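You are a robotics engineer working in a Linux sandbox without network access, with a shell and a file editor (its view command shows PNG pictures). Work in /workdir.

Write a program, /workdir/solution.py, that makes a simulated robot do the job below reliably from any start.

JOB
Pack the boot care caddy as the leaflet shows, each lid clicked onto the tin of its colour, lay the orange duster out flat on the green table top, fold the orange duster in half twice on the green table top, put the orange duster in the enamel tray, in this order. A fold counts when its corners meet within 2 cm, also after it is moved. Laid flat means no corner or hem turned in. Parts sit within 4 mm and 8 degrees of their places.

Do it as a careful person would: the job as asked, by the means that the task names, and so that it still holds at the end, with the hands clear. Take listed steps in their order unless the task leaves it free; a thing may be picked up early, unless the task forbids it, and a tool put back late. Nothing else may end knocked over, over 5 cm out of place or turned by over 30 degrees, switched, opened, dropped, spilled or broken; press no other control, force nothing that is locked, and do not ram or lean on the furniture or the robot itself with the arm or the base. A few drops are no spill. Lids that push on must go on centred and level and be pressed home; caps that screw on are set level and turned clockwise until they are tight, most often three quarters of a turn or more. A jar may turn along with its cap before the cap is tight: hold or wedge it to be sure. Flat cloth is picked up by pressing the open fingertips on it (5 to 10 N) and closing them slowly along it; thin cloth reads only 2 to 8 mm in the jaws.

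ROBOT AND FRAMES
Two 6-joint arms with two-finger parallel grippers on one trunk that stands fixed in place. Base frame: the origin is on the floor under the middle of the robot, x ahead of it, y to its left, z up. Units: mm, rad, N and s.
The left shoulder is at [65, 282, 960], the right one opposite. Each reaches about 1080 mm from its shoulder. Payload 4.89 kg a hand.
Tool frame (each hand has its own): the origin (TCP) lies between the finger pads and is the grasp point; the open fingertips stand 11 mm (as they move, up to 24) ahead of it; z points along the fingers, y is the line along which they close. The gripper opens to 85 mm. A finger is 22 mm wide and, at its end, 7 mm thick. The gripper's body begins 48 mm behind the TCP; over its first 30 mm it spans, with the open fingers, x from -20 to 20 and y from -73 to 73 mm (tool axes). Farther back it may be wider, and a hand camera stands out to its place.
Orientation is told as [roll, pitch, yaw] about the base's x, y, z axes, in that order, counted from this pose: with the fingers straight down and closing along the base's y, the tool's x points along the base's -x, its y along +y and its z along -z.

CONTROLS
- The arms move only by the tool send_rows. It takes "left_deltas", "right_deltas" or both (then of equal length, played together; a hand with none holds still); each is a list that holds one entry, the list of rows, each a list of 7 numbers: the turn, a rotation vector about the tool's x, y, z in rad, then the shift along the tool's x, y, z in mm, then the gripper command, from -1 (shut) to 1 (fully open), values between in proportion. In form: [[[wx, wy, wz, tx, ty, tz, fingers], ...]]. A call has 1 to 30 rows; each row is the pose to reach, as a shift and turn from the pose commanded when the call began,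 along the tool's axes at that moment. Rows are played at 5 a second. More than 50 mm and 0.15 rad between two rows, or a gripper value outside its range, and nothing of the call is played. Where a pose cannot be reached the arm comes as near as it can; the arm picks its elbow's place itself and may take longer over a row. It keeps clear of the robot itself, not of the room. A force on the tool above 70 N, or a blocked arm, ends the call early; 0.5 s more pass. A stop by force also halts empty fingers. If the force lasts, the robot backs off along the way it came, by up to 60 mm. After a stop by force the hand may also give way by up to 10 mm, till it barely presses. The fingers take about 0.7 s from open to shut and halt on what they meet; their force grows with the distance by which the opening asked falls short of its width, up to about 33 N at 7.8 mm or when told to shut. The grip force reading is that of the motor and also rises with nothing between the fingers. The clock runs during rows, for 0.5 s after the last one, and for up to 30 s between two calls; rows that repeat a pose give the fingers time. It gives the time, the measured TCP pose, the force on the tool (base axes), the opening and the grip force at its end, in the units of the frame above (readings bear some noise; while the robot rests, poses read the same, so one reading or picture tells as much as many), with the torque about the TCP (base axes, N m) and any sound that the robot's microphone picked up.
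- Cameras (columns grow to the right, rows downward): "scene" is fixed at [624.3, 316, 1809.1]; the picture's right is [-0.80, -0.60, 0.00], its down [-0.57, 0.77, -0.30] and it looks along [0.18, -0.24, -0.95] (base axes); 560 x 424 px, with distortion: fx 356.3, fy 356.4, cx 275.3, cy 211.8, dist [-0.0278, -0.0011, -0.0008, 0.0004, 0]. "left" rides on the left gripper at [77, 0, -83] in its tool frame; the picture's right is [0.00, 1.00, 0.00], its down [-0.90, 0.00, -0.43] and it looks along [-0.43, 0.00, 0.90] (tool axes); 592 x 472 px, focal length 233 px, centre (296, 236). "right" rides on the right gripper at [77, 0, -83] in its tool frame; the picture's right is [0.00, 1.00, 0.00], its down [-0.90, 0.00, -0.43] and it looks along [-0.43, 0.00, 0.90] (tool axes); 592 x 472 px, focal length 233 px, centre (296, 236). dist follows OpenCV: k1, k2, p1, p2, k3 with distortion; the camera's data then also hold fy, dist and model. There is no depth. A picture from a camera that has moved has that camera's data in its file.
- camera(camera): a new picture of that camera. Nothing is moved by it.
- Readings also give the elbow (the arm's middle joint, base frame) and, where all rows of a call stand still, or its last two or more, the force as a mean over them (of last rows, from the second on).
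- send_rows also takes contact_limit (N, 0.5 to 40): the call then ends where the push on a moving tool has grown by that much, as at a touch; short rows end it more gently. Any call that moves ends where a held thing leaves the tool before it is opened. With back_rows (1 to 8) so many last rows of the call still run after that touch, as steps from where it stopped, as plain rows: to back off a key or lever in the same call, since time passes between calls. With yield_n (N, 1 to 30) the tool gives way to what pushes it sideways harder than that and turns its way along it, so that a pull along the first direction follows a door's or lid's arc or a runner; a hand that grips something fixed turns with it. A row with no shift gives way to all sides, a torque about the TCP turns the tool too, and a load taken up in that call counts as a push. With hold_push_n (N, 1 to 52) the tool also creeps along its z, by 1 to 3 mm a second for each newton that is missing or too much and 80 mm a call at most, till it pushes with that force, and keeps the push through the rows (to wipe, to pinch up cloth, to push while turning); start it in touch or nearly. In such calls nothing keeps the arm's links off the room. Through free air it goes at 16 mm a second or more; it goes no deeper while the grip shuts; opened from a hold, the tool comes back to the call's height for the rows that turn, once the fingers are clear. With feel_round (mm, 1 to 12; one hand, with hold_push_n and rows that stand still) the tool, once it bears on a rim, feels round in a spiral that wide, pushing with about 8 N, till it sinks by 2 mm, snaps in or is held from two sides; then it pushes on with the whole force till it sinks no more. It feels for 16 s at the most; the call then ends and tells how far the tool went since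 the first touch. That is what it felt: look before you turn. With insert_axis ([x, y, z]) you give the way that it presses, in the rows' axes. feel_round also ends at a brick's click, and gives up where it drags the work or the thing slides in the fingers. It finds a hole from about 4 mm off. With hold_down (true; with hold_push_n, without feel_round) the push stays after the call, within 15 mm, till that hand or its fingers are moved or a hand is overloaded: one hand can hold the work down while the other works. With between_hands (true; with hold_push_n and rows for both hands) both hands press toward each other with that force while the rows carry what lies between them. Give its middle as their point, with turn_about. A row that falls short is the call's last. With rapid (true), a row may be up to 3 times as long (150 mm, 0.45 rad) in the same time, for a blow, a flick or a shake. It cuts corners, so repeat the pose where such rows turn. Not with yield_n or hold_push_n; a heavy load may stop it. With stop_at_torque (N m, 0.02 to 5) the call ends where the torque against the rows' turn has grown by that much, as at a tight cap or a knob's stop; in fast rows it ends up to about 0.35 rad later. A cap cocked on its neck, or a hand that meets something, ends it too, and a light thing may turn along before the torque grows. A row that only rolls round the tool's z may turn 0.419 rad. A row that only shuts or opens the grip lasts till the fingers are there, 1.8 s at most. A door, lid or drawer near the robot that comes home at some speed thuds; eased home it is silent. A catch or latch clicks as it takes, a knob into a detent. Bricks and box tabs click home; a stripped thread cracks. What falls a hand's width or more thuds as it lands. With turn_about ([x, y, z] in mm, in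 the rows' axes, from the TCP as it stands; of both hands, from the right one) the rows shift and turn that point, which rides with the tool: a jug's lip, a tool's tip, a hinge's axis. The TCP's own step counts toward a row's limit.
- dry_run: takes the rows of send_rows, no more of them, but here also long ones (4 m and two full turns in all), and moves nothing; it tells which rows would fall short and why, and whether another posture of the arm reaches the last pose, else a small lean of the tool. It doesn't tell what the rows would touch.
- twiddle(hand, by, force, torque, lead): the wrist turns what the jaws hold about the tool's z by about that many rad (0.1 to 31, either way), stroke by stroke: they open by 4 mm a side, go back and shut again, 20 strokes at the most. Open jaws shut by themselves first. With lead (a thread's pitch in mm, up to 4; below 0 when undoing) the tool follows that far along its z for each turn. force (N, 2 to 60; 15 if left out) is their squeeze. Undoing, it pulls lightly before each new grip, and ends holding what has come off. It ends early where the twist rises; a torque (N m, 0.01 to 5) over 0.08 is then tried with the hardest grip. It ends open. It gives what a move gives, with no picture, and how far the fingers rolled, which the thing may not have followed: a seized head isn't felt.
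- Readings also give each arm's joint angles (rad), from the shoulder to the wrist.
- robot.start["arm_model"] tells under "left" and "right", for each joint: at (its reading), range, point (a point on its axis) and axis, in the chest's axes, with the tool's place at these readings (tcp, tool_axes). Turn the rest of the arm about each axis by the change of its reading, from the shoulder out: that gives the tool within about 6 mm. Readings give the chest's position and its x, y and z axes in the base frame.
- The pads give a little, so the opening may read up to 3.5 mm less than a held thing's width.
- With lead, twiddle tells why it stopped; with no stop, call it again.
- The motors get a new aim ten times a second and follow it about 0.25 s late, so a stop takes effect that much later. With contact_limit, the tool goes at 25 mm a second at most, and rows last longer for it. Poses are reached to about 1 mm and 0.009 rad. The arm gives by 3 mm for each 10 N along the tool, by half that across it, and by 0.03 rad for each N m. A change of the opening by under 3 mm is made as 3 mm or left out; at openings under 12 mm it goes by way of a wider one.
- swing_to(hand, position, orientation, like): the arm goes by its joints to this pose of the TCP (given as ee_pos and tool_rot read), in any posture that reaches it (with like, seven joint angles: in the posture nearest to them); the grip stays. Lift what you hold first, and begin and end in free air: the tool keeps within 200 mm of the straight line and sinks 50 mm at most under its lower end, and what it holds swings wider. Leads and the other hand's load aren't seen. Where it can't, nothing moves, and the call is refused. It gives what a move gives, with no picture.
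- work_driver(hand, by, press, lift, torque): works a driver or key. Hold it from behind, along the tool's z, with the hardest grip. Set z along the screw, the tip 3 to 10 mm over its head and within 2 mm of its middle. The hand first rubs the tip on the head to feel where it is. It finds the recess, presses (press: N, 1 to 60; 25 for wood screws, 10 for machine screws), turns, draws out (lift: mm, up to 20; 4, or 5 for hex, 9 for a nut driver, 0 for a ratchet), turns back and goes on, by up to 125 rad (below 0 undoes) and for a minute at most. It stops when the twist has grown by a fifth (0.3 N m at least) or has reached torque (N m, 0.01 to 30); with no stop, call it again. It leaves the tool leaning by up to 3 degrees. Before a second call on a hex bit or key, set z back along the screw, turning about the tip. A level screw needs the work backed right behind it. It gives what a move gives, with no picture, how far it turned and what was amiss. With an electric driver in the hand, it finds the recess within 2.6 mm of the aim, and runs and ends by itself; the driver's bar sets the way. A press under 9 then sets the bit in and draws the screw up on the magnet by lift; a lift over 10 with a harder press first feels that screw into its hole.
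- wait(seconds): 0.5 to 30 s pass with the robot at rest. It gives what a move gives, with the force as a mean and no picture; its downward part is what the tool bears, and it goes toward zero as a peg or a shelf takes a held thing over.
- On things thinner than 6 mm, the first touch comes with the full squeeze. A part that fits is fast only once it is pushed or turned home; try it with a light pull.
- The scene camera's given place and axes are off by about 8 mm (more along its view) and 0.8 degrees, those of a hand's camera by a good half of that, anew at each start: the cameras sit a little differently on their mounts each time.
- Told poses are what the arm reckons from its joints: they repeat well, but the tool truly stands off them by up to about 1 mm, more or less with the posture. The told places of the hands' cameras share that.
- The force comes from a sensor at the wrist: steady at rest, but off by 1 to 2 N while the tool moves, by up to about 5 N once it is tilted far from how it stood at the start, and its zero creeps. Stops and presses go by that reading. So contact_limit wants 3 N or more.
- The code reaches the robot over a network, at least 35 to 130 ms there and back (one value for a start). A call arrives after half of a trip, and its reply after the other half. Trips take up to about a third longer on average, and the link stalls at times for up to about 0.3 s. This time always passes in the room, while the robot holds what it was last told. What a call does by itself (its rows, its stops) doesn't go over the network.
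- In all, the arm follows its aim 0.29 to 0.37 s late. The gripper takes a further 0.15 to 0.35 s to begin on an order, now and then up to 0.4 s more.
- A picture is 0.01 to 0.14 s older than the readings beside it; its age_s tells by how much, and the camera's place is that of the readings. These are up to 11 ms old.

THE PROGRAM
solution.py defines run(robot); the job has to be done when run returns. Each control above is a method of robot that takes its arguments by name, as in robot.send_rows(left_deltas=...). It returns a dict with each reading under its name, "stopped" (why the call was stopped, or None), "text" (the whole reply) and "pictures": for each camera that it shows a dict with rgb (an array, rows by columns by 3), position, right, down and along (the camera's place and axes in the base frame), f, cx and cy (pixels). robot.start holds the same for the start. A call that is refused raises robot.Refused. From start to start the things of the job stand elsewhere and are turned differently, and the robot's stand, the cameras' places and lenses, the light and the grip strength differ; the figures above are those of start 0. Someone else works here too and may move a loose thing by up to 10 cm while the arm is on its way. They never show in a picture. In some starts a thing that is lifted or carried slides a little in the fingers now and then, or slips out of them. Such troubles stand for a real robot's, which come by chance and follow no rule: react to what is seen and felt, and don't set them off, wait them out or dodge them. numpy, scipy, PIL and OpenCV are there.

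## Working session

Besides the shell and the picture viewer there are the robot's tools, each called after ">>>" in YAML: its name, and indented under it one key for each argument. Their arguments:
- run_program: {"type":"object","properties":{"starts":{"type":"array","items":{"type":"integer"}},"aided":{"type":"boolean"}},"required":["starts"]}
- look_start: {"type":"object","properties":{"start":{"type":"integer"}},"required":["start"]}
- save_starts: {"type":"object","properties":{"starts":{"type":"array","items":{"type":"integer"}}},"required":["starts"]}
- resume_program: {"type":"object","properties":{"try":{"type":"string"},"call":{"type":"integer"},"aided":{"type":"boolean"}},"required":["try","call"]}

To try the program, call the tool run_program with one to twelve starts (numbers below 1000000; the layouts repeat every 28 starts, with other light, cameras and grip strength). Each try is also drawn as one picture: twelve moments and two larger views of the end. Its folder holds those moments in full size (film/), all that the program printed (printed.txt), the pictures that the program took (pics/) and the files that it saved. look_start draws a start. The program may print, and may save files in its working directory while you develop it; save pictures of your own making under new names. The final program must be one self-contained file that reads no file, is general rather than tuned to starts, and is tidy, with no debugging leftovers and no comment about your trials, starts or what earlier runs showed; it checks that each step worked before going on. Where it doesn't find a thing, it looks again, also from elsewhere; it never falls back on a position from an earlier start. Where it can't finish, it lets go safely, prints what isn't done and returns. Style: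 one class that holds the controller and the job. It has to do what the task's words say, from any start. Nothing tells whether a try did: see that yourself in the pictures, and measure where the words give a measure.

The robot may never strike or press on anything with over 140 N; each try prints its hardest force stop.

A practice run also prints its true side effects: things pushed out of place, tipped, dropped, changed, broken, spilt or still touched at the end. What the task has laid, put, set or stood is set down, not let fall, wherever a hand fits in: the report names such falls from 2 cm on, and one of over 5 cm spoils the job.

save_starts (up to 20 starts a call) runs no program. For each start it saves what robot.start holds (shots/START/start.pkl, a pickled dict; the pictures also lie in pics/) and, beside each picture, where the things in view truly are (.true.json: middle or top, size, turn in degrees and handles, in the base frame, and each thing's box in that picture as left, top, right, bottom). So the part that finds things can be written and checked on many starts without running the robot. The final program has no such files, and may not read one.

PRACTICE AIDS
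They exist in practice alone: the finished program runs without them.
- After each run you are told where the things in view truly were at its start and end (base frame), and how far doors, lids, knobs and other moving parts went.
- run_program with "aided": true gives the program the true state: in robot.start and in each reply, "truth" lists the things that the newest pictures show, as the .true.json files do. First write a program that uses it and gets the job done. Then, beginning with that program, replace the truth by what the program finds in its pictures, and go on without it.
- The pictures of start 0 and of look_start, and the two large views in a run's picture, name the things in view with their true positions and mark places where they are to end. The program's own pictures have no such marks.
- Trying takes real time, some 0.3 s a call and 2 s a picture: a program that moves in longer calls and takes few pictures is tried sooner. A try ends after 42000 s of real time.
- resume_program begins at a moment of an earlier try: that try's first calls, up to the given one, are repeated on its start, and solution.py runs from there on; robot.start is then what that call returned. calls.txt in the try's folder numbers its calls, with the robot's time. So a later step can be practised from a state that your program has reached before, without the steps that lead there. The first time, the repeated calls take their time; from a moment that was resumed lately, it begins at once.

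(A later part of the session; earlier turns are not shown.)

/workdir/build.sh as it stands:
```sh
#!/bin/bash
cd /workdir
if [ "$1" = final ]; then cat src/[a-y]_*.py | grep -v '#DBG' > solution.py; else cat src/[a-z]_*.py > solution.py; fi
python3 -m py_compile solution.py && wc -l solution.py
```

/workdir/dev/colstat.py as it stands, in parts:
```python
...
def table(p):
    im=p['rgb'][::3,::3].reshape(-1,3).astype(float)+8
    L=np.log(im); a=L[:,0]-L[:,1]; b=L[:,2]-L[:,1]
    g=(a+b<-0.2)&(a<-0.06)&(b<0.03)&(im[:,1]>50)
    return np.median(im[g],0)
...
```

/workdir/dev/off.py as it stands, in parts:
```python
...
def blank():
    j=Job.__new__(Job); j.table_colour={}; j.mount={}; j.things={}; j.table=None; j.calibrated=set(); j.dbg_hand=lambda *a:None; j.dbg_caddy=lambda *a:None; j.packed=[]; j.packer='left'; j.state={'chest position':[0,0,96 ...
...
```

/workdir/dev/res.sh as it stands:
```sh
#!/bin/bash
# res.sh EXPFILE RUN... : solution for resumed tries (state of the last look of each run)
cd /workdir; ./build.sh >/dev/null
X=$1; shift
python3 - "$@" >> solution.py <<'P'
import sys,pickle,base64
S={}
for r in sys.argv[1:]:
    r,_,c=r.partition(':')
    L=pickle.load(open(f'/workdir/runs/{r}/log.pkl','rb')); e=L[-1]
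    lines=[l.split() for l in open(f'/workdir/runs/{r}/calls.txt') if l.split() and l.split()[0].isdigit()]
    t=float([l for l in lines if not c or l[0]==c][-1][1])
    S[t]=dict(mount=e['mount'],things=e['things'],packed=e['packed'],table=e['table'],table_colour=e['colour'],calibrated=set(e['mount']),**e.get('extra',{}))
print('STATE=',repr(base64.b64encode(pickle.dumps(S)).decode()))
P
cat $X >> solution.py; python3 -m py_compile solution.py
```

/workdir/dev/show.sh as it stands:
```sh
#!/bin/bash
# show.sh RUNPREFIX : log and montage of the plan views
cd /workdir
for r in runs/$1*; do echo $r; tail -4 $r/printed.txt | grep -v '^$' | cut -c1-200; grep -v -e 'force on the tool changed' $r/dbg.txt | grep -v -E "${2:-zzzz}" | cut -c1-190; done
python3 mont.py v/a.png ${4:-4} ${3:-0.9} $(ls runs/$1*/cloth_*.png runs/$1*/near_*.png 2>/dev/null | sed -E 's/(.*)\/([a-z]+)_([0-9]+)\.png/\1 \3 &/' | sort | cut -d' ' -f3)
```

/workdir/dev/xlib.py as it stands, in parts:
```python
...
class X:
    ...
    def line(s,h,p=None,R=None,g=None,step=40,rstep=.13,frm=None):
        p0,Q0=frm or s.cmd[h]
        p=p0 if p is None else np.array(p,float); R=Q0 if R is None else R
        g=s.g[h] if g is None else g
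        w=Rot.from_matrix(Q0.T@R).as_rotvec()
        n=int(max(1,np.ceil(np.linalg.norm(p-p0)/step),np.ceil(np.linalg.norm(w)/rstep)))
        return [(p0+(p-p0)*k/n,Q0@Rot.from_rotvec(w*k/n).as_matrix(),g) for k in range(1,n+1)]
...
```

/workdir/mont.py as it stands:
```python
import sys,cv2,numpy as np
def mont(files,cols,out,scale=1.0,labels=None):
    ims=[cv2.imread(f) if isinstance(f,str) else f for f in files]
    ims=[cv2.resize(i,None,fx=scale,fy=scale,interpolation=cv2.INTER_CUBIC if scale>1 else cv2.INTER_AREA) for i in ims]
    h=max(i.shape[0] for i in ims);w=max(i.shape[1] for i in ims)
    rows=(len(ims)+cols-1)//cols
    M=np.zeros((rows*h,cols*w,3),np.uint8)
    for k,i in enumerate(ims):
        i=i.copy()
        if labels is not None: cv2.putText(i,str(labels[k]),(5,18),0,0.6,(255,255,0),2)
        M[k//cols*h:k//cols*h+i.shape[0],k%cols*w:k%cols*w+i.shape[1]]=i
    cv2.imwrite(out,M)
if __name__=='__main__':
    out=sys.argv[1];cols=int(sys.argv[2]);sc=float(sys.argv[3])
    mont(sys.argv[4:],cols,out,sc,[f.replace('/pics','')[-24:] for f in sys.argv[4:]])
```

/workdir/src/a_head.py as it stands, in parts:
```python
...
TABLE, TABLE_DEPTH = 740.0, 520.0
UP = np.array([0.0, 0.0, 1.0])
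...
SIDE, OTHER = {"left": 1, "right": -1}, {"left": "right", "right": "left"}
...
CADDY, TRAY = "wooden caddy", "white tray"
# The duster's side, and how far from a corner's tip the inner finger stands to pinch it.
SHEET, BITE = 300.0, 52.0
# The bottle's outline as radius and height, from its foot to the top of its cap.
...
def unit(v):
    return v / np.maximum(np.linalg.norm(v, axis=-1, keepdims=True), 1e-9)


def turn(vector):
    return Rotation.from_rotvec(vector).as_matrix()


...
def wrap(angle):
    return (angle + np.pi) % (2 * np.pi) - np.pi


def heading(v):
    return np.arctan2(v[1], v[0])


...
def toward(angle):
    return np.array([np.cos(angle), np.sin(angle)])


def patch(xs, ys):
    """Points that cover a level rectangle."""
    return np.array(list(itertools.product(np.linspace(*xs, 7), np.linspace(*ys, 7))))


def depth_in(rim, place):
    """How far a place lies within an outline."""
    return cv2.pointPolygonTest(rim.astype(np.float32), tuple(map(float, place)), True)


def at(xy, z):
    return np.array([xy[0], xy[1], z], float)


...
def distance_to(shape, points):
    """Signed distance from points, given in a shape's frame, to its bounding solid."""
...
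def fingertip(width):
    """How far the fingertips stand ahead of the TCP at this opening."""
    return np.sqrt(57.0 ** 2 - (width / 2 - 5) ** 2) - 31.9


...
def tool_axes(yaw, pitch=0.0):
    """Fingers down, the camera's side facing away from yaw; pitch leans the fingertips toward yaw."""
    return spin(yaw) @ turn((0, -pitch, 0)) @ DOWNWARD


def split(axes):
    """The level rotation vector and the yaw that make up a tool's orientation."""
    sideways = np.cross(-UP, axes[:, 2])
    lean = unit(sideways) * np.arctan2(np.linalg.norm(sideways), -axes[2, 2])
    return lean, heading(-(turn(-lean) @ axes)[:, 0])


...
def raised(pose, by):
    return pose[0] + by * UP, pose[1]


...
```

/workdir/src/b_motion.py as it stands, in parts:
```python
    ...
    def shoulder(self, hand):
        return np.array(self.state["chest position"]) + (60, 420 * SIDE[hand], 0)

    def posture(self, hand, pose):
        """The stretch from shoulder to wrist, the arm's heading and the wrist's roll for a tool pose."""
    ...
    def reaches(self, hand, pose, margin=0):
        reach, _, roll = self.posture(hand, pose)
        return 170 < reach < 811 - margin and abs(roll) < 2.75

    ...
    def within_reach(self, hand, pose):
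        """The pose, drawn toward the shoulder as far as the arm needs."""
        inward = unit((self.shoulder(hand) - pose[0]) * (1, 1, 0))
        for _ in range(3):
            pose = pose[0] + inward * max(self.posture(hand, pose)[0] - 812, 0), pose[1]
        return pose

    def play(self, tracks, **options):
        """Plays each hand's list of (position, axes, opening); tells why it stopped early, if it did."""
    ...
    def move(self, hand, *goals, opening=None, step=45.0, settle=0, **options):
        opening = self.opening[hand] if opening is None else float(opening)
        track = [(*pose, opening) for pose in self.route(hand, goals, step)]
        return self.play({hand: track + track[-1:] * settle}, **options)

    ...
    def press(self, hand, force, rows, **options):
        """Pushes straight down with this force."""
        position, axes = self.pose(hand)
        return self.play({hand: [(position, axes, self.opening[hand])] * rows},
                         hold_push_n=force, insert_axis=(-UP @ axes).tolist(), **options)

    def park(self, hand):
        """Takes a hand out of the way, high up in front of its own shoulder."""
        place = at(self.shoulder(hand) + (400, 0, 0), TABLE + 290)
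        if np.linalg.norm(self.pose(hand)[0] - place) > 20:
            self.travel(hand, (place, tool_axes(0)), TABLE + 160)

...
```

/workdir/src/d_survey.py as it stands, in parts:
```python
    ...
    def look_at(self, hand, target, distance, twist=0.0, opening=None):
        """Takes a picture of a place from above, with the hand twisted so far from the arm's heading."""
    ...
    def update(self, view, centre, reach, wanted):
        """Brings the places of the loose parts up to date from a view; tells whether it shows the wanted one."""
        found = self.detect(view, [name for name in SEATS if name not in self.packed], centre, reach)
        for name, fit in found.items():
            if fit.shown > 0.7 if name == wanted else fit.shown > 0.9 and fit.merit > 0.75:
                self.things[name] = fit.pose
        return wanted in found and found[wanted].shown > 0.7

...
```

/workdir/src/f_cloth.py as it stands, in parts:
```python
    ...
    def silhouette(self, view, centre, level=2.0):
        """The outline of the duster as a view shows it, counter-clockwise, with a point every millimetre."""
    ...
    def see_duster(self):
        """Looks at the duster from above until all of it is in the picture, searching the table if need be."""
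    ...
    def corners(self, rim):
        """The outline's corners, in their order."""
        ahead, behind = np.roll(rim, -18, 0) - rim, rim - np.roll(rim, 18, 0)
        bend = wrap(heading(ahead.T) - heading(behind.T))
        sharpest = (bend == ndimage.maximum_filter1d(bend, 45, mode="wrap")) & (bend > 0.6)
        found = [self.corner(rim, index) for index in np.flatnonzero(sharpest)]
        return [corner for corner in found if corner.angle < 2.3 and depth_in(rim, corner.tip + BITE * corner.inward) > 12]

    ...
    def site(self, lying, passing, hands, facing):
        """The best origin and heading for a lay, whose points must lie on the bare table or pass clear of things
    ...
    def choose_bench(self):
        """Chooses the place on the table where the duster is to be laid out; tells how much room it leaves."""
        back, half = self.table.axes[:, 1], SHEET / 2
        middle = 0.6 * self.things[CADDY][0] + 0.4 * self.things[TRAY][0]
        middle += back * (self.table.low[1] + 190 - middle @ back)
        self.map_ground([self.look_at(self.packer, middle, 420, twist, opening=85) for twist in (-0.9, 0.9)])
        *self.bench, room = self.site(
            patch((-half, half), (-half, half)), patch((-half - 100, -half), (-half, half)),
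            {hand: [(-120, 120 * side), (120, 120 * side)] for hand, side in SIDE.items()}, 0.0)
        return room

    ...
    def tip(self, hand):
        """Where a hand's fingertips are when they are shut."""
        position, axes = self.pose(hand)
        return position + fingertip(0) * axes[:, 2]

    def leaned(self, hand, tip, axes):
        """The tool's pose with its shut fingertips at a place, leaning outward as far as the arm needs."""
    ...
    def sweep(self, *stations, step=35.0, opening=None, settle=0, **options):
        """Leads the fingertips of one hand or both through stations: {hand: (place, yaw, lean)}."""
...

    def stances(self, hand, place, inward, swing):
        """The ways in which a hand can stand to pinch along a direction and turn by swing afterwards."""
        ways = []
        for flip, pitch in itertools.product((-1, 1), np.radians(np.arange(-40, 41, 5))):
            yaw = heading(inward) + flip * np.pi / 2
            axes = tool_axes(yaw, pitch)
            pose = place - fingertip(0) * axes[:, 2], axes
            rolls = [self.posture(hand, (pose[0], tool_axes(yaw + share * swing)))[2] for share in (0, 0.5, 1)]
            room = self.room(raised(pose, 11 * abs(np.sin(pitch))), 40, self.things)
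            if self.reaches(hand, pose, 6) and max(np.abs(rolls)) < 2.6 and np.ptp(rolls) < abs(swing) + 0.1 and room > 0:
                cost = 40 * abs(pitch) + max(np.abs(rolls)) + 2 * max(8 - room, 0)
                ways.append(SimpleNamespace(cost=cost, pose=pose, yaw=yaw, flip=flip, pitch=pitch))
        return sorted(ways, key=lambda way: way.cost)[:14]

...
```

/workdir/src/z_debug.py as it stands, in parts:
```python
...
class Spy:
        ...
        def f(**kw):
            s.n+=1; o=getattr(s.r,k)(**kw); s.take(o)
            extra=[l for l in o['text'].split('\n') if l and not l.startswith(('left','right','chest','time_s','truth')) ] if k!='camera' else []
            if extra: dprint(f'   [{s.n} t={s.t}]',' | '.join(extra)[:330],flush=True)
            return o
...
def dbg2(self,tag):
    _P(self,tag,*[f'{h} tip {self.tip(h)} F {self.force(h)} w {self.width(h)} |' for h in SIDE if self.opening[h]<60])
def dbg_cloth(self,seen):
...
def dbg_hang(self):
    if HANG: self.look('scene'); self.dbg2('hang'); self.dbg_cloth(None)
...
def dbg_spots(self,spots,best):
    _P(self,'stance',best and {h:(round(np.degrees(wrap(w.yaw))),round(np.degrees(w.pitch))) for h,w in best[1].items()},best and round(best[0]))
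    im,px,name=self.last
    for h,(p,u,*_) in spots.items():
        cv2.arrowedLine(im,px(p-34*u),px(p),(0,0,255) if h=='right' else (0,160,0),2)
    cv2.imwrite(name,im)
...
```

View /workdir/v/a.png

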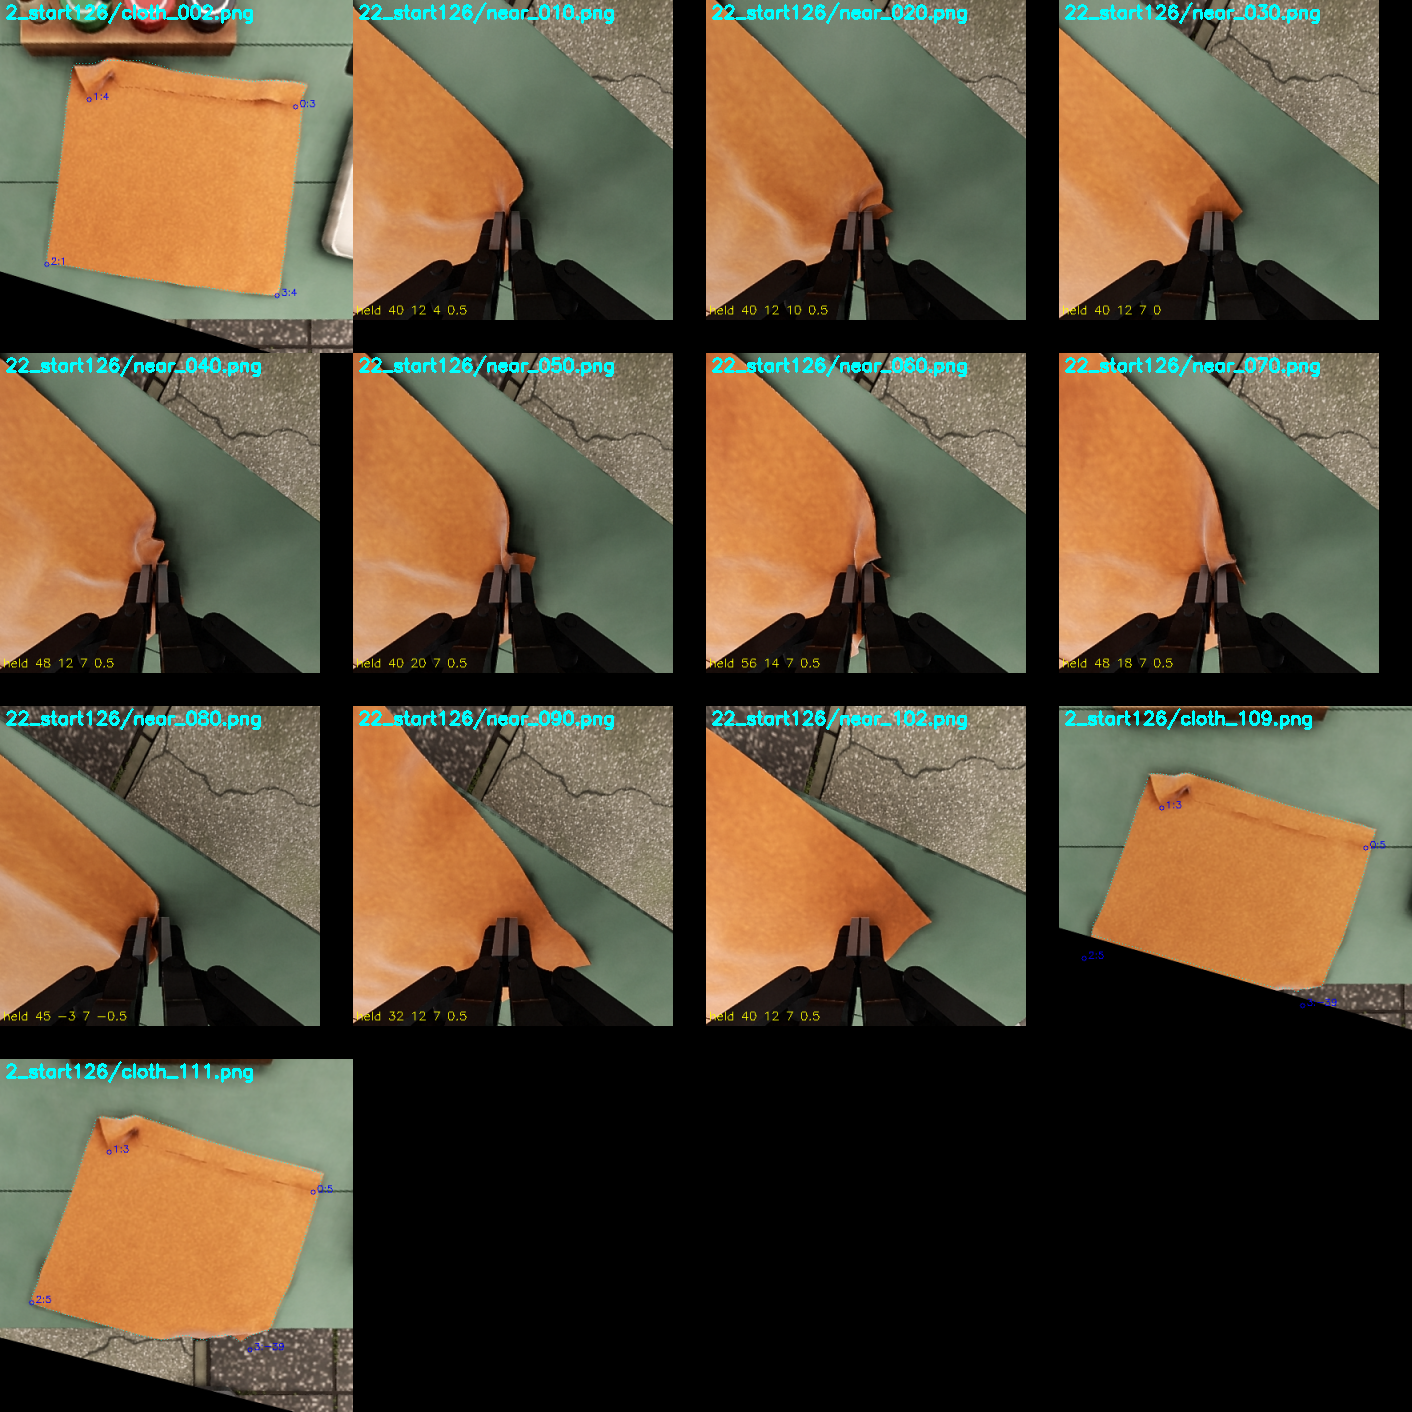

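```bash
cd /workdir && cp src/f_cloth.py dev/f_cloth_v1.txt && python3 - <<'P'
p='src/f_cloth.py'; s=open(p).read()
head=s[:s.index("    def stances(self")]
new='''    def stances(self, hand, place, inward, swing, opening):
        """The ways in which a hand can stand with its fingers in a row along a direction and turn by swing afterwards."""
        ways = []
        for flip, pitch in itertools.product((-1, 1), np.radians(np.arange(-40, 41, 5))):
            yaw = heading(inward) + flip * np.pi / 2
            axes = tool_axes(yaw, pitch)
            pose = place - fingertip(0) * axes[:, 2], axes
            rolls = [self.posture(hand, (pose[0], tool_axes(yaw + share * swing)))[2] for share in (0, 0.5, 1)]
            room = self.room(raised(pose, 11 * abs(np.sin(pitch))), opening, self.things)
            if self.reaches(hand, pose, 6) and max(np.abs(rolls)) < 2.6 and np.ptp(rolls) < abs(swing) + 0.1 and room > 0:
                cost = 40 * abs(pitch) + max(np.abs(rolls)) + 2 * max(8 - room, 0)
                ways.append(SimpleNamespace(cost=cost, pose=pose, yaw=yaw, flip=flip, pitch=pitch))
        return sorted(ways, key=lambda way: way.cost)[:20]

    def touch_down(self, spots, opening, force, clear=20.0):
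        """Presses the fingertips of one hand or both on cloth. A spot is the place between the fingers,
        the direction of their row, and how far the hand is to turn afterwards. Gives the stances taken."""
        best = None
        for ways in itertools.product(*(self.stances(hand, at(place, TABLE), *rest, opening)
                                        for hand, (place, *rest) in spots.items())):
            cost = sum(way.cost for way in ways)
            if best is None or cost < best[0]:
                gap = self.gap({**{hand: self.pose(hand) for hand in SIDE}, **{h: w.pose for h, w in zip(spots, ways)}})
                cost += 0.4 * max(45 - gap, 0)
                if gap > 20 and (best is None or cost < best[0]):
                    best = cost, dict(zip(spots, ways))
        self.dbg_spots(spots, best)  #DBG
        if best is None:
            raise RuntimeError("the hands cannot get at the duster")

        def above(height):
            return {hand: (at(spots[hand][0], TABLE + height + 11 * abs(np.sin(way.pitch))), way.yaw, split(way.pose[1])[0])
                    for hand, way in best[1].items()}

        for hand in sorted(spots, key=lambda hand: np.linalg.norm(self.tip(hand)[:2] - spots[hand][0])):
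            self.sweep({hand: above(135)[hand]}, step=45, opening=opening)
        self.sweep(above(clear), settle=1)
        self.sweep(above(4), contact_limit=6)
        self.play({hand: [(*self.pose(hand), opening)] * 4 for hand in spots}, hold_push_n=force)
        return best[1]

    def rise(self, hands):
        self.play({hand: [(*self.within_reach(hand, raised(self.pose(hand), rise)), self.opening[hand])
                          for rise in (10, 25, 50, 85, 125)] for hand in hands})

    def slide(self, moves):
        """Slides the duster over the table under the shut fingertips, each from a place to another."""
        self.touch_down({hand: (start, unit(goal - start), 0.0) for hand, (start, goal) in moves.items()}, 0.0, 4.0)
        count = int(max(np.linalg.norm(goal - start) for start, goal in moves.values()) / 10) + 1
        self.play({hand: [(self.pose(hand)[0] + at(goal - start, 0) * min(row / count, 1), self.pose(hand)[1], 0.0)
                          for row in range(1, count + 3)] for hand, (start, goal) in moves.items()}, hold_push_n=4.0)
        self.dbg2('slid')  #DBG
        self.rise(moves)

    def pinch(self, spots, opening=46.0, drift=0.5, force=6.0, clear=20.0):
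        """Pinches cloth with one hand or both. While the fingers close, the hand drifts along their row
        by this share of their way: at a half, the inner finger stays where it is."""
        ways = self.touch_down(spots, opening, force, clear)
        self.dbg2('pressed')  #DBG
        widths = [*np.arange(opening, 2.5, -4.0)[1:], 0, 0, 0]
        self.play({hand: [(self.pose(hand)[0] + at(inward, 0) * (opening - width) * drift, self.pose(hand)[1], width)
                          for width in widths] for hand, (_, inward, _) in spots.items()}, hold_push_n=force)
        self.dbg2('pinched')  #DBG
        self.pinched.update({hand: way.flip for hand, way in ways.items()})
        if all(self.width(hand) > 1.7 for hand in spots):
            return True
        self.let_go(list(spots), opening, drift, hold_push_n=4.0)
        return False

    def check_grip(self):
        if any(self.width(hand) < 0.8 for hand in self.pinched):
            raise RuntimeError("the duster is not in the fingers")

    def inward(self, hand):
        """The heading from a pinching hand's outer finger to its inner one."""
        return split(self.pose(hand)[1])[1] - self.pinched[hand] * np.pi / 2

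    def let_go(self, hands, opening=46.0, drift=0.5, **options):
        """Opens the fingers, undoing the drift of a pinch, and rises."""
        self.play({hand: [(self.pose(hand)[0] - at(toward(self.inward(hand)), 0) * width * drift, self.pose(hand)[1], width)
                          for width in [*np.arange(13, opening, 11), opening, opening, opening]] for hand in hands}, **options)
        for hand in hands:
            del self.pinched[hand]
        self.rise(hands)

    def carry(self, *stations, **options):
        """Leads the pinching hands through stations: {hand: (place, heading of the pinch)}.
        Two hands lean away from each other as far as the arms need."""
        yaws, full = {hand: split(self.pose(hand)[1])[1] for hand in stations[0]}, []
        for station in stations:
            for hand, (_, inward) in station.items():
                yaws[hand] += wrap(inward + self.pinched[hand] * np.pi / 2 - yaws[hand])
            leans = dict.fromkeys(station, np.zeros(3))
            for lean in np.arange(0, 0.6, 0.06) if len(station) == 2 else ():
                apart = unit(station["left"][0] - station["right"][0])
                leans = {hand: lean * SIDE[hand] * np.cross(UP, apart) for hand in SIDE}
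                if self.gap({hand: self.leaned(hand, station[hand][0], turn(leans[hand]) @ tool_axes(yaws[hand]))
                             for hand in SIDE}) > 30:
                    break
            full.append({hand: (place, yaws[hand], leans[hand]) for hand, (place, _) in station.items()})
        stopped = self.sweep(*full, **options)
        self.check_grip()
        if stopped and "contact_limit" not in options:
            raise RuntimeError(stopped)
        return stopped

    def span(self):
        return (self.tip("left") - self.tip("right"))[:2] if len(self.pinched) == 2 else np.zeros(2)

    def hang(self, place, height, across, inwards=None):
        """Lifts the pinched duster so high and takes it to a place, with the line from the right hand
        to the left one heading across, and the pinches heading so far round from that line."""
        hands, span = list(self.pinched), self.span()
        middle, half = np.mean([self.tip(hand)[:2] for hand in hands], 0), np.linalg.norm(span) / 2
        swing = wrap(across - heading(span)) if half else 0.0
        before = {hand: self.inward(hand) for hand in hands}
        turns = {hand: swing + (wrap(heading(span) + inwards[hand] - before[hand]) if inwards else 0) for hand in hands}

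        def station(share, level):
            return {hand: (at(middle + share * (place - middle) + SIDE[hand] * half * toward(heading(span) + share * swing),
                              TABLE + level), before[hand] + share * turns[hand]) for hand in hands}

        self.carry(station(0, 100), step=20)
        self.carry(*[station(share, height) for share in np.linspace(0, 1, 5)], settle=2)

    def lay(self, origin, direction, course):
        """Leads the hanging duster along a course of distances from an origin and heights over the table."""
        span = self.span()
        self.carry(*[{hand: (at(origin + along * direction + SIDE[hand] * span / 2, TABLE + height), self.inward(hand))
                      for hand in self.pinched} for along, height in course], step=25, settle=1)
        self.dbg2('laid')  #DBG

    def trail(self, end, direction, length):
        """Drags out on the table a duster that hangs by up to length, until the hands are at the end."""
        self.lay(end, direction, [(-length - 70, length + 15), (10 - length, length - 35), (-20, 22), (0, 12)])
        self.duster = end - direction * length / 2

    # ---------------------------------------------------------------- laying the duster flat

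    def hold_tray(self, hand):
        """Presses on the tray's floor, so that cloth which has caught on its rim does not take it along."""
        outward = unit((self.things[TRAY][0] - self.shoulder(hand)) * (1, 1, 0))
        place = self.things[TRAY][0] - 25 * outward
        stance = heading(outward), 0.6 * np.cross(outward, UP)
        self.sweep({hand: (place + 150 * UP - 60 * outward, *stance)}, {hand: (place + 25 * UP, *stance)},
                   opening=0, step=45, settle=1)
        self.sweep({hand: (place - 3 * UP, *stance)}, contact_limit=5)
        self.press(hand, 35, 5, hold_down=True)

    @staticmethod
    def bite(corner, swing=0.0):
        return corner.tip + BITE * corner.inward, corner.inward, swing

    def lift_heap(self, seen, attempt):
        """Pinches the heaped duster off its middle and draws it up clear of the table; gives the hand."""
        hand = min(SIDE, key=lambda hand: np.linalg.norm(seen.centre - self.shoulder(hand)[:2]))
        tray, axes = self.things[TRAY]
        spots = [self.bite(corner) for corner in self.corners(seen.rim)
                 if distance_to("tray", (at(corner.tip, TABLE + 9) - tray) @ axes) > 20]
        spots = [spot for spot in spots if self.stances(hand, at(spot[0], TABLE), *spot[1:], 46)]
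        spots.sort(key=lambda spot: np.linalg.norm(spot[0] - self.bench.centre))
        spots.append((seen.centre, toward(heading(seen.centre - self.shoulder(hand)[:2]) + np.pi / 2), 0))
        place, inward, _ = spots[attempt % len(spots)]
        caught = (distance_to("tray", (np.c_[seen.rim, 0 * seen.rim[:, 0] + TABLE + 9] - tray) @ axes).min() < 15
                  and np.linalg.norm(tray - self.shoulder(OTHER[hand])) < 1110)
        if caught:
            self.sweep({hand: (at(place, TABLE + 160), 0.0, np.zeros(3))}, step=45)
            self.hold_tray(OTHER[hand])
        if not self.pinch({hand: (place, inward, 0)}, clear=45):
            raise RuntimeError("the duster was not caught")
        place = self.tip(hand)
        self.carry({hand: (at(place, TABLE + 170), self.inward(hand))}, step=18)
        self.carry({hand: (at(place, TABLE + 400), self.inward(hand))})
        if caught:
            self.move(OTHER[hand], raised(self.pose(OTHER[hand]), 60))
        self.park(OTHER[hand])
        return hand

    def pinch_trailing(self, hand, direction, reach, swing):
        """With the other hand still holding, finds the corner that trailed after a lay and pinches it."""
        expected = self.tip(OTHER[hand])[:2] + reach
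        for opening in (46, 54, 62):
            seen = self.silhouette(self.look_at(hand, at(expected, TABLE), 300, opening=85), expected)
            self.dbg_cloth(seen)  #DBG
            if seen is None:
                break
            corner = self.corner(seen.rim, np.argmin(seen.rim @ direction))
            if self.pinch({hand: (corner.tip + (BITE + (opening - 46) / 2) * corner.inward, corner.inward, swing)}, opening):
                return
        raise RuntimeError("the duster's corner was not caught")

    def open_out(self, seen, attempt):
        """Gets two neighbouring corners of the heaped duster into the hands. Dragged from any point, it trails
        a corner; dragged from that corner and that point, it trails the next corner."""
        first = self.lift_heap(seen, attempt)
        second, side = OTHER[first], SIDE[first]
        end, direction, _ = self.site(patch((-340, -200), (-50, 50)), patch((-440, 30), (-100, 100)),
                                      {first: [(0, 0), (-400, 0)], second: [(-280, 0)]}, side * 1.3)
        self.carry({first: (at(end - 420 * toward(direction), TABLE + 390), self.inward(first))}, settle=2)
        self.trail(end, toward(direction), 350)
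        self.pinch_trailing(second, toward(direction), -280 * toward(direction), 0.0)
        direction = heading(self.bench.ahead) - 0.4 * side
        end = self.bench.centre + 80 * toward(direction)
        self.hang(end - 315 * toward(direction), 285, direction + np.pi / 2)
        self.trail(end, toward(direction), 245)
        self.let_go([first])
        self.pinch_trailing(first, toward(direction), 230 * toward(direction + np.pi - 0.5 * side), -0.5 * side)

    def spread(self):
        """Lays the duster out from two neighbouring corners and lets these hang over the table's edge,
        where they unroll; then draws it back onto the table."""
        edge, ahead, aside = self.bench.edge, self.bench.ahead, self.bench.aside
        place, length = edge + 275 * ahead, SHEET - 44
        self.hang(place, length + 40, heading(aside), {"left": np.pi, "right": 0.0})
        self.carry({hand: (at(place + SIDE[hand] * 135 * aside, TABLE + length + 40), self.inward(hand)) for hand in SIDE},
                   contact_limit=4)
        self.dbg2('taut')  #DBG
        self.dbg_hang()  #DBG
        self.lay(edge, ahead, [(275, length + 12), (175, length - 40), (-50, 25)])
        self.let_go(list(SIDE))
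        self.duster = edge + 100 * ahead
        rim = self.see_duster().rim
        tips = {hand: rim[np.argmax(rim @ (ahead + side * aside))] for hand, side in SIDE.items()}
        middle, half = np.mean(list(tips.values()), 0), np.linalg.norm(tips["left"] - tips["right"]) / 2
        along = unit(tips["left"] - tips["right"])
        self.slide({hand: (middle + side * (half - 20) * along - 20 * toward(heading(along) - np.pi / 2),
                           self.bench.centre + side * (half - 20) * aside + (SHEET / 2 - 20) * ahead)
                    for hand, side in SIDE.items()})
        self.duster = self.bench.centre

    def find_hem(self, seen):
        """The best pair of corners that look like the ends of a hem and lie side by side for the hands."""
        best = None
        for a, b in itertools.permutations(self.corners(seen.rim), 2):
            edge = seen.rim[np.arange(a.index, a.index + (b.index - a.index) % len(seen.rim)) % len(seen.rim)]
            along, length = unit(b.tip - a.tip), np.linalg.norm(b.tip - a.tip)
            bow = abs((edge - a.tip) @ (-along[1], along[0])).max()
            forward = along @ self.bench.aside
            flaw = (abs(length - SHEET) + bow + a.blunt + b.blunt + 20 * (abs(a.angle - np.pi / 2) + abs(b.angle - np.pi / 2)))
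            cost = flaw + 20 * (forward > 0)
            self.P('hem', a.tip, b.tip, round(length), round(bow), round(flaw)) if flaw < 150 else 0  #DBG
            if abs(forward) > 0.6 and flaw < 90 and (best is None or cost < best.cost):
                best = SimpleNamespace(cost=cost, left=b if forward > 0 else a, right=a if forward > 0 else b)
        return best

    def pinch_hem(self, hem):
        return self.pinch({hand: self.bite(corner, wrap(heading(-SIDE[hand] * self.bench.aside) - heading(corner.inward)))
                           for hand, corner in (("left", hem.left), ("right", hem.right))})

    def frame(self, seen):
        """The rectangle round the outline: its middle, its axes nearest to the bench's, its sides, and
        how far the outline stays from its corners."""
        box = cv2.boxPoints(cv2.minAreaRect(seen.rim.astype(np.float32))).astype(float)
        sides = np.roll(box, 1, 0) - box
        ahead, aside = (sides[np.argmax(unit(sides) @ axis)] for axis in (self.bench.ahead, self.bench.aside))
        frame = SimpleNamespace(centre=box.mean(0), ahead=unit(ahead), aside=unit(aside), depth=np.linalg.norm(ahead),
                                width=np.linalg.norm(aside), misses=np.linalg.norm(seen.rim - box[:, None], axis=-1).min(1))
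        self.P('frame', frame.centre, round(np.degrees(heading(ahead)), 1), round(frame.depth), round(frame.width), 'fill', round(seen.area / frame.depth / frame.width, 3), 'miss', frame.misses)  #DBG
        return frame

    def lies_flat(self, seen):
        frame = self.frame(seen)
        return seen.area > 0.94 * SHEET ** 2 and frame.misses.max() < 13

    # ---------------------------------------------------------------- folding

    def tip_over(self, direction):
        """Lets go of a crease and lays what stood between the fingers forward."""
        hands = list(self.pinched)
        self.pinched.clear()
        self.play({hand: [(self.pose(hand)[0] + at(direction, 0) * along, self.pose(hand)[1], opening)
                          for along, opening in ((0, 13), (10, 30), (20, 40), (30, 40), (42, 40), (54, 40), (54, 40))]
                   for hand in hands})
        self.rise(hands)

    def fold(self, middle, crease, length, inset):
        """Pinches the duster at both ends of a crease, so that its halves hang from it, and lays it down again."""
        edge, ahead, aside = self.bench.edge, self.bench.ahead, self.bench.aside
        swing = wrap(heading(aside) - heading(crease))
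        if not self.pinch({hand: (middle + side * (length / 2 - inset) * crease, toward(heading(crease) - np.pi / 2), swing)
                           for hand, side in SIDE.items()}, drift=0):
            return False
        self.hang(edge - 45 * ahead, 165, heading(aside))
        self.dbg_hang()  #DBG
        self.lay(edge, ahead, [(-45, 95), (45, 85), (170, 22), (190, 8)])
        self.tip_over(ahead)
        self.duster = edge + 135 * ahead
        return True
'''
head=head.replace('''        *self.bench, room = self.site(
            patch((-half, half), (-half, half)), patch((-half - 100, -half), (-half, half)),
            {hand: [(-120, 120 * side), (120, 120 * side)] for hand, side in SIDE.items()}, 0.0)
        return room''','''        places, bare, _ = self.ground
        ahead, aside = back[:2], -self.table.axes[:2, 0]
        edges = self.table.low[1] * ahead + np.arange(-900, 900, 4)[:, None] * aside
        points = edges[:, None] + patch((35, SHEET + 7), (-half, half)) @ (ahead, aside)
        room = ndimage.map_coordinates(bare, np.moveaxis(points - places[0, 0], -1, 0) / 4, order=1, mode="nearest").min(1)
        cost = 0.5 * np.maximum(30 - room, 0) + 3 * np.maximum(10 - room, 0)
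        for (hand, side), along in itertools.product(SIDE.items(), (0, 270)):
            far = np.linalg.norm(edges + along * ahead + side * 120 * aside - self.shoulder(hand)[:2], axis=-1)
            cost += np.maximum(abs(far - 620) - 180, 0) ** 2 / 1200
        edge = edges[cost.argmin()]
        self.bench = SimpleNamespace(edge=edge, centre=edge + (half + 7) * ahead, ahead=ahead, aside=aside)
        self.P('bench', edge, cost.min(), room[cost.argmin()])  #DBG
        return room[cost.argmin()]''')
head=head.replace("depth_in(rim, corner.tip + BITE * corner.inward) > 12]","depth_in(rim, corner.tip + 55 * corner.inward) > 12]")
open(p,'w').write(head+new)
p='src/a_head.py'; s=open(p).read()
s=s.replace('''# The duster's side, and how far from a corner's tip the inner finger stands to pinch it.
SHEET, BITE = 300.0, 52.0''','''# The duster's side, and how far from a corner's tip the middle of the fingers stands to pinch it.
SHEET, BITE = 300.0, 39.0''')
open(p,'w').write(s)
p='src/z_debug.py'; s=open(p).read()
s=s.replace("cv2.arrowedLine(im,px(p-34*u),px(p),","cv2.arrowedLine(im,px(p-23*u),px(p+23*u),")
open(p,'w').write(s)
P
cat > dev/x8.py <<'P'
def experiment(j):
    j.bench=SimpleNamespace(edge=np.array([590,60.]),centre=np.array([747,60.]),ahead=np.array([1.,0]),aside=np.array([0,1.]))
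    s=j.see_duster()
    j.pinch_hem(j.find_hem(s))
    j.spread()
    s=j.see_duster(); j.P('FLAT',j.lies_flat(s)); f=j.frame(s)
    j.fold(f.centre,f.aside,f.width,20)
    s=j.see_duster(); f=j.frame(s)
    j.fold(f.centre,f.ahead,f.depth,22)
    s=j.see_duster(); f=j.frame(s)
P
dev/res.sh dev/x8.py 020_start126:236 && cat > dev/t15.py <<'P'
exec(open('/workdir/dev/off.py').read())
j=blank()
# two hands close together: lean needed
for name,mid,axis,half in [('behind',(725,60),0,55),('behind-',(725,60),np.pi,55),('side',(725,60),np.pi/2,55),('side near',(545,60),np.pi/2,55),('45',(640,60),np.pi/4,55),('135',(640,60),3*np.pi/4,55),('tray',(780,-380),np.pi/2,55),('tray2',(790,-380),np.pi/3,55),('tray3',(790,-380),2*np.pi/3,55)]:
    out=[]
    for lean in (0,.1,.2,.3,.4,.5):
        ap=at(toward(axis),0); P={}
        for h in SIDE:
            P[h]=j.leaned(h,at(mid,TABLE)+SIDE[h]*half*ap,turn(lean*SIDE[h]*np.cross(UP,ap))@tool_axes(heading(-SIDE[h]*ap)))
        out.append(round(j.gap(P)))
    print(name,out,{h:round(j.posture(h,P[h])[2],2) for h in SIDE})
P
python3 dev/t15.py
```

```text
behind [-64, -36, 14, 67, 96, 109] {'left': np.float64(2.93), 'right': np.float64(0.53)}
behind- [-50, -22, 24, 59, 82, 95] {'left': np.float64(-0.37), 'right': np.float64(-2.84)}
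side [14, 35, 56, 76, 96, 115] {'left': np.float64(1.5), 'right': np.float64(-1.3)}
side near [14, 35, 56, 76, 96, 115] {'left': np.float64(1.47), 'right': np.float64(-1.22)}
45 [1, 35, 56, 76, 96, 115] {'left': np.float64(2.29), 'right': np.float64(-0.32)}
135 [8, 35, 56, 76, 96, 115] {'left': np.float64(0.52), 'right': np.float64(-2.12)}
tray [57, 71, 85, 100, 114, 128] {'left': np.float64(0.93), 'right': np.float64(-2.0)}
tray2 [53, 70, 88, 105, 129, 139] {'left': np.float64(1.38), 'right': np.float64(-1.42)}
tray3 [63, 74, 84, 95, 105, 115] {'left': np.float64(0.36), 'right': np.float64(-2.46)}
```

```bash
cd /workdir && python3 - <<'P'
p='src/f_cloth.py'; s=open(p).read()
old=s[s.index("            pose = place - fingertip(0) * axes[:, 2], axes\n            rolls"):s.index("        return sorted(ways, key=lambda way: way.cost)[:20]")]
new='''            tip = at(place + 7 * np.clip(6 * pitch, -1, 1) * toward(yaw), TABLE + 11 * abs(np.sin(pitch)))
            pose = tip - fingertip(0) * axes[:, 2], axes
            rolls = [self.posture(hand, (pose[0], tool_axes(yaw + share * swing)))[2] for share in (0, 0.5, 1)]
            room = self.room(pose, opening, self.things)
            if self.reaches(hand, pose, 6) and max(np.abs(rolls)) < 2.6 and np.ptp(rolls) < abs(swing) + 0.1 and room > 0:
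                cost = 40 * abs(pitch) + max(np.abs(rolls)) + 2 * max(8 - room, 0)
                ways.append(SimpleNamespace(cost=cost, tip=tip, pose=pose, yaw=yaw, flip=flip, pitch=pitch))
'''
s=s.replace(old,new).replace("key=lambda way: way.cost)[:20]","key=lambda way: way.cost)")
s=s.replace('''        for ways in itertools.product(*(self.stances(hand, at(place, TABLE), *rest, opening)
                                        for hand, (place, *rest) in spots.items())):''','''        for ways in itertools.product(*(self.stances(hand, *spot, opening) for hand, spot in spots.items())):''')
s=s.replace('''            return {hand: (at(spots[hand][0], TABLE + height + 11 * abs(np.sin(way.pitch))), way.yaw, split(way.pose[1])[0])
                    for hand, way in best[1].items()}''','''            return {hand: (way.tip + height * UP, way.yaw, split(way.pose[1])[0]) for hand, way in best[1].items()}''')
s=s.replace("self.stances(hand, at(spot[0], TABLE), *spot[1:], 46)","self.stances(hand, *spot, 46)")
open(p,'w').write(s)
P
dev/res.sh dev/x8.py 020_start126:236 && echo ok
```

```text
ok
```

>>> resume_program:
  try: "020_start126"
  call: 236
  aided: true

```text
start 126: the program ran to its end; ended at 433 s after 10 calls; force stops 0; side effects: none; picture: runs/023_start126/film.png
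truly, at the start (base frame, mm): boot care caddy middle [928.0, 141.0, 753.0], turned 104.0 degrees; black polish tin middle [721.0, 298.0, 757.0], turned 11.0 degrees; red polish tin middle [651.0, 220.0, 757.0], turned -103.0 degrees; green polish tin middle [751.0, 393.0, 757.0], turned -97.0 degrees; black shoe brush middle [749.0, 178.0, 757.0], turned -101.0 degrees; yellow shoe brush middle [862.0, 367.0, 757.0], turned -79.0 degrees; leather oil bottle middle [796.0, 82.0, 777.0], turned 53.0 degrees; black tin lid middle [649.0, 427.0, 746.0], turned -14.0 degrees; red tin lid middle [637.0, 298.0, 746.0], turned -176.0 degrees; green tin lid middle [675.0, 57.0, 746.0], turned -166.0 degrees; orange duster middle [956.0, -359.0, 762.0], its own corners [[1018.0, -285.0, 744.0], [1033.0, -343.0, 749.0], [842.0, -368.0, 741.0], [925.0, -268.0, 747.0]], 26% lying open; green table top top [850.0, -260.0, 740.0], turned -90.0 degrees; tray top [745.0, -221.0, 744.0], turned -105.0 degrees; enamel tray middle [745.0, -221.0, 752.0], turned -105.0 degrees
truly, at the end (base frame, mm): boot care caddy middle [980.0, 133.0, 753.0], turned 90.0 degrees; black polish tin middle [957.0, 42.0, 769.0], turned -20.0 degrees; red polish tin middle [958.0, 108.0, 769.0], turned -132.0 degrees; green polish tin middle [958.0, 177.0, 769.0], turned -128.0 degrees; black shoe brush middle [1014.0, 70.0, 769.0], turned 90.0 degrees; yellow shoe brush middle [1015.0, 196.0, 769.0], turned -90.0 degrees; leather oil bottle middle [958.0, 237.0, 789.0], turned -2.0 degrees; black tin lid middle [957.0, 42.0, 783.0], turned -55.0 degrees; red tin lid middle [958.0, 108.0, 783.0], turned 142.0 degrees; green tin lid middle [958.0, 177.0, 783.0], turned -179.0 degrees; orange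 duster middle [780.0, 74.0, 742.0], its own corners [[857.0, -73.0, 743.0], [867.0, 184.0, 743.0], [661.0, 240.0, 741.0], [624.0, -49.0, 744.0]], 88% lying open; green table top top [850.0, -260.0, 740.0], turned -90.0 degrees; tray top [745.0, -221.0, 744.0], turned -105.0 degrees; enamel tray middle [745.0, -221.0, 752.0], turned -105.0 degrees
  return _methods._mean(a, axis=axis, dtype=dtype,
  ret = ret.dtype.type(ret / rcount)
Traceback (most recent call last):
  File "solution.py", line 1644, in run
    experiment(j)
    ~~~~~~~~~~^^^
  File "solution.py", line 1653, in experiment
    j.spread()
    ~~~~~~~~^^
  File "solution.py", line 1463, in spread
    self.hang(place, length + 40, heading(aside), {"left": np.pi, "right": 0.0})
    ~~~~~~~~~^^^^^^^^^^^^^^^^^^^^^^^^^^^^^^^^^^^^^^^^^^^^^^^^^^^^^^^^^^^^^^^^^^^
  File "solution.py", line 1372, in hang
    self.carry(station(0, 100), step=20)
    ~~~~~~~~~~^^^^^^^^^^^^^^^^^^^^^^^^^^
  File "solution.py", line 1350, in carry
    stopped = self.sweep(*full, **options)
  File "solution.py", line 1244, in sweep
    effort = np.max([[max(np.linalg.norm(b[0] - a[0]) / step, np.linalg.norm(b[1] - a[1]) / 0.16)
             ~~~~~~^^^^^^^^^^^^^^^^^^^^^^^^^^^^^^^^^^^^^^^^^^^^^^^^^^^^^^^^^^^^^^^^^^^^^^^^^^^^^^
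ValueError: zero-size array to reduction operation maximum which has no identity
```

```bash
cd /workdir && dev/show.sh 023 'TRAY|caddy|hang|pressed' 0.9 | tail -60
```

```text
runs/023_start126
    return ufunc.reduce(obj, axis, dtype, out, **passkwargs)
           ~~~~~~~~~~~~^^^^^^^^^^^^^^^^^^^^^^^^^^^^^^^^^^^^^
ValueError: zero-size array to reduction operation maximum which has no identity
  2 t=415 r=2 CLOTH area 77115 centre [770.8  75.6] cut False open 0.88 top 756.0 [[858, -73, 743], [867, 185, 744], [661, 238, 741], [622, -50, 744]] @ 2
  2 t=415 r=2 hem [621.9 -52. ] [887.3 -84.9] 267 2 41
  2 t=415 r=2 hem [887.3 -84.9] [908.8 205.7] 291 13 32
  2 t=415 r=2 hem [908.8 205.7] [662.7 238.8] 248 3 63
  2 t=415 r=2 hem [662.7 238.8] [621.9 -52. ] 294 4 16
  2 t=415 r=2 stance {'left': (36, 0), 'right': (-51, 0)} 2
  8 t=429 r=39 pinched left tip [699.7 189.9 740.6] F [-0.4  1.6  6.3] w 0.0 | right tip [670.3 -13.4 740.4] F [-1.  -0.6  6.6] w 2.4 |
```

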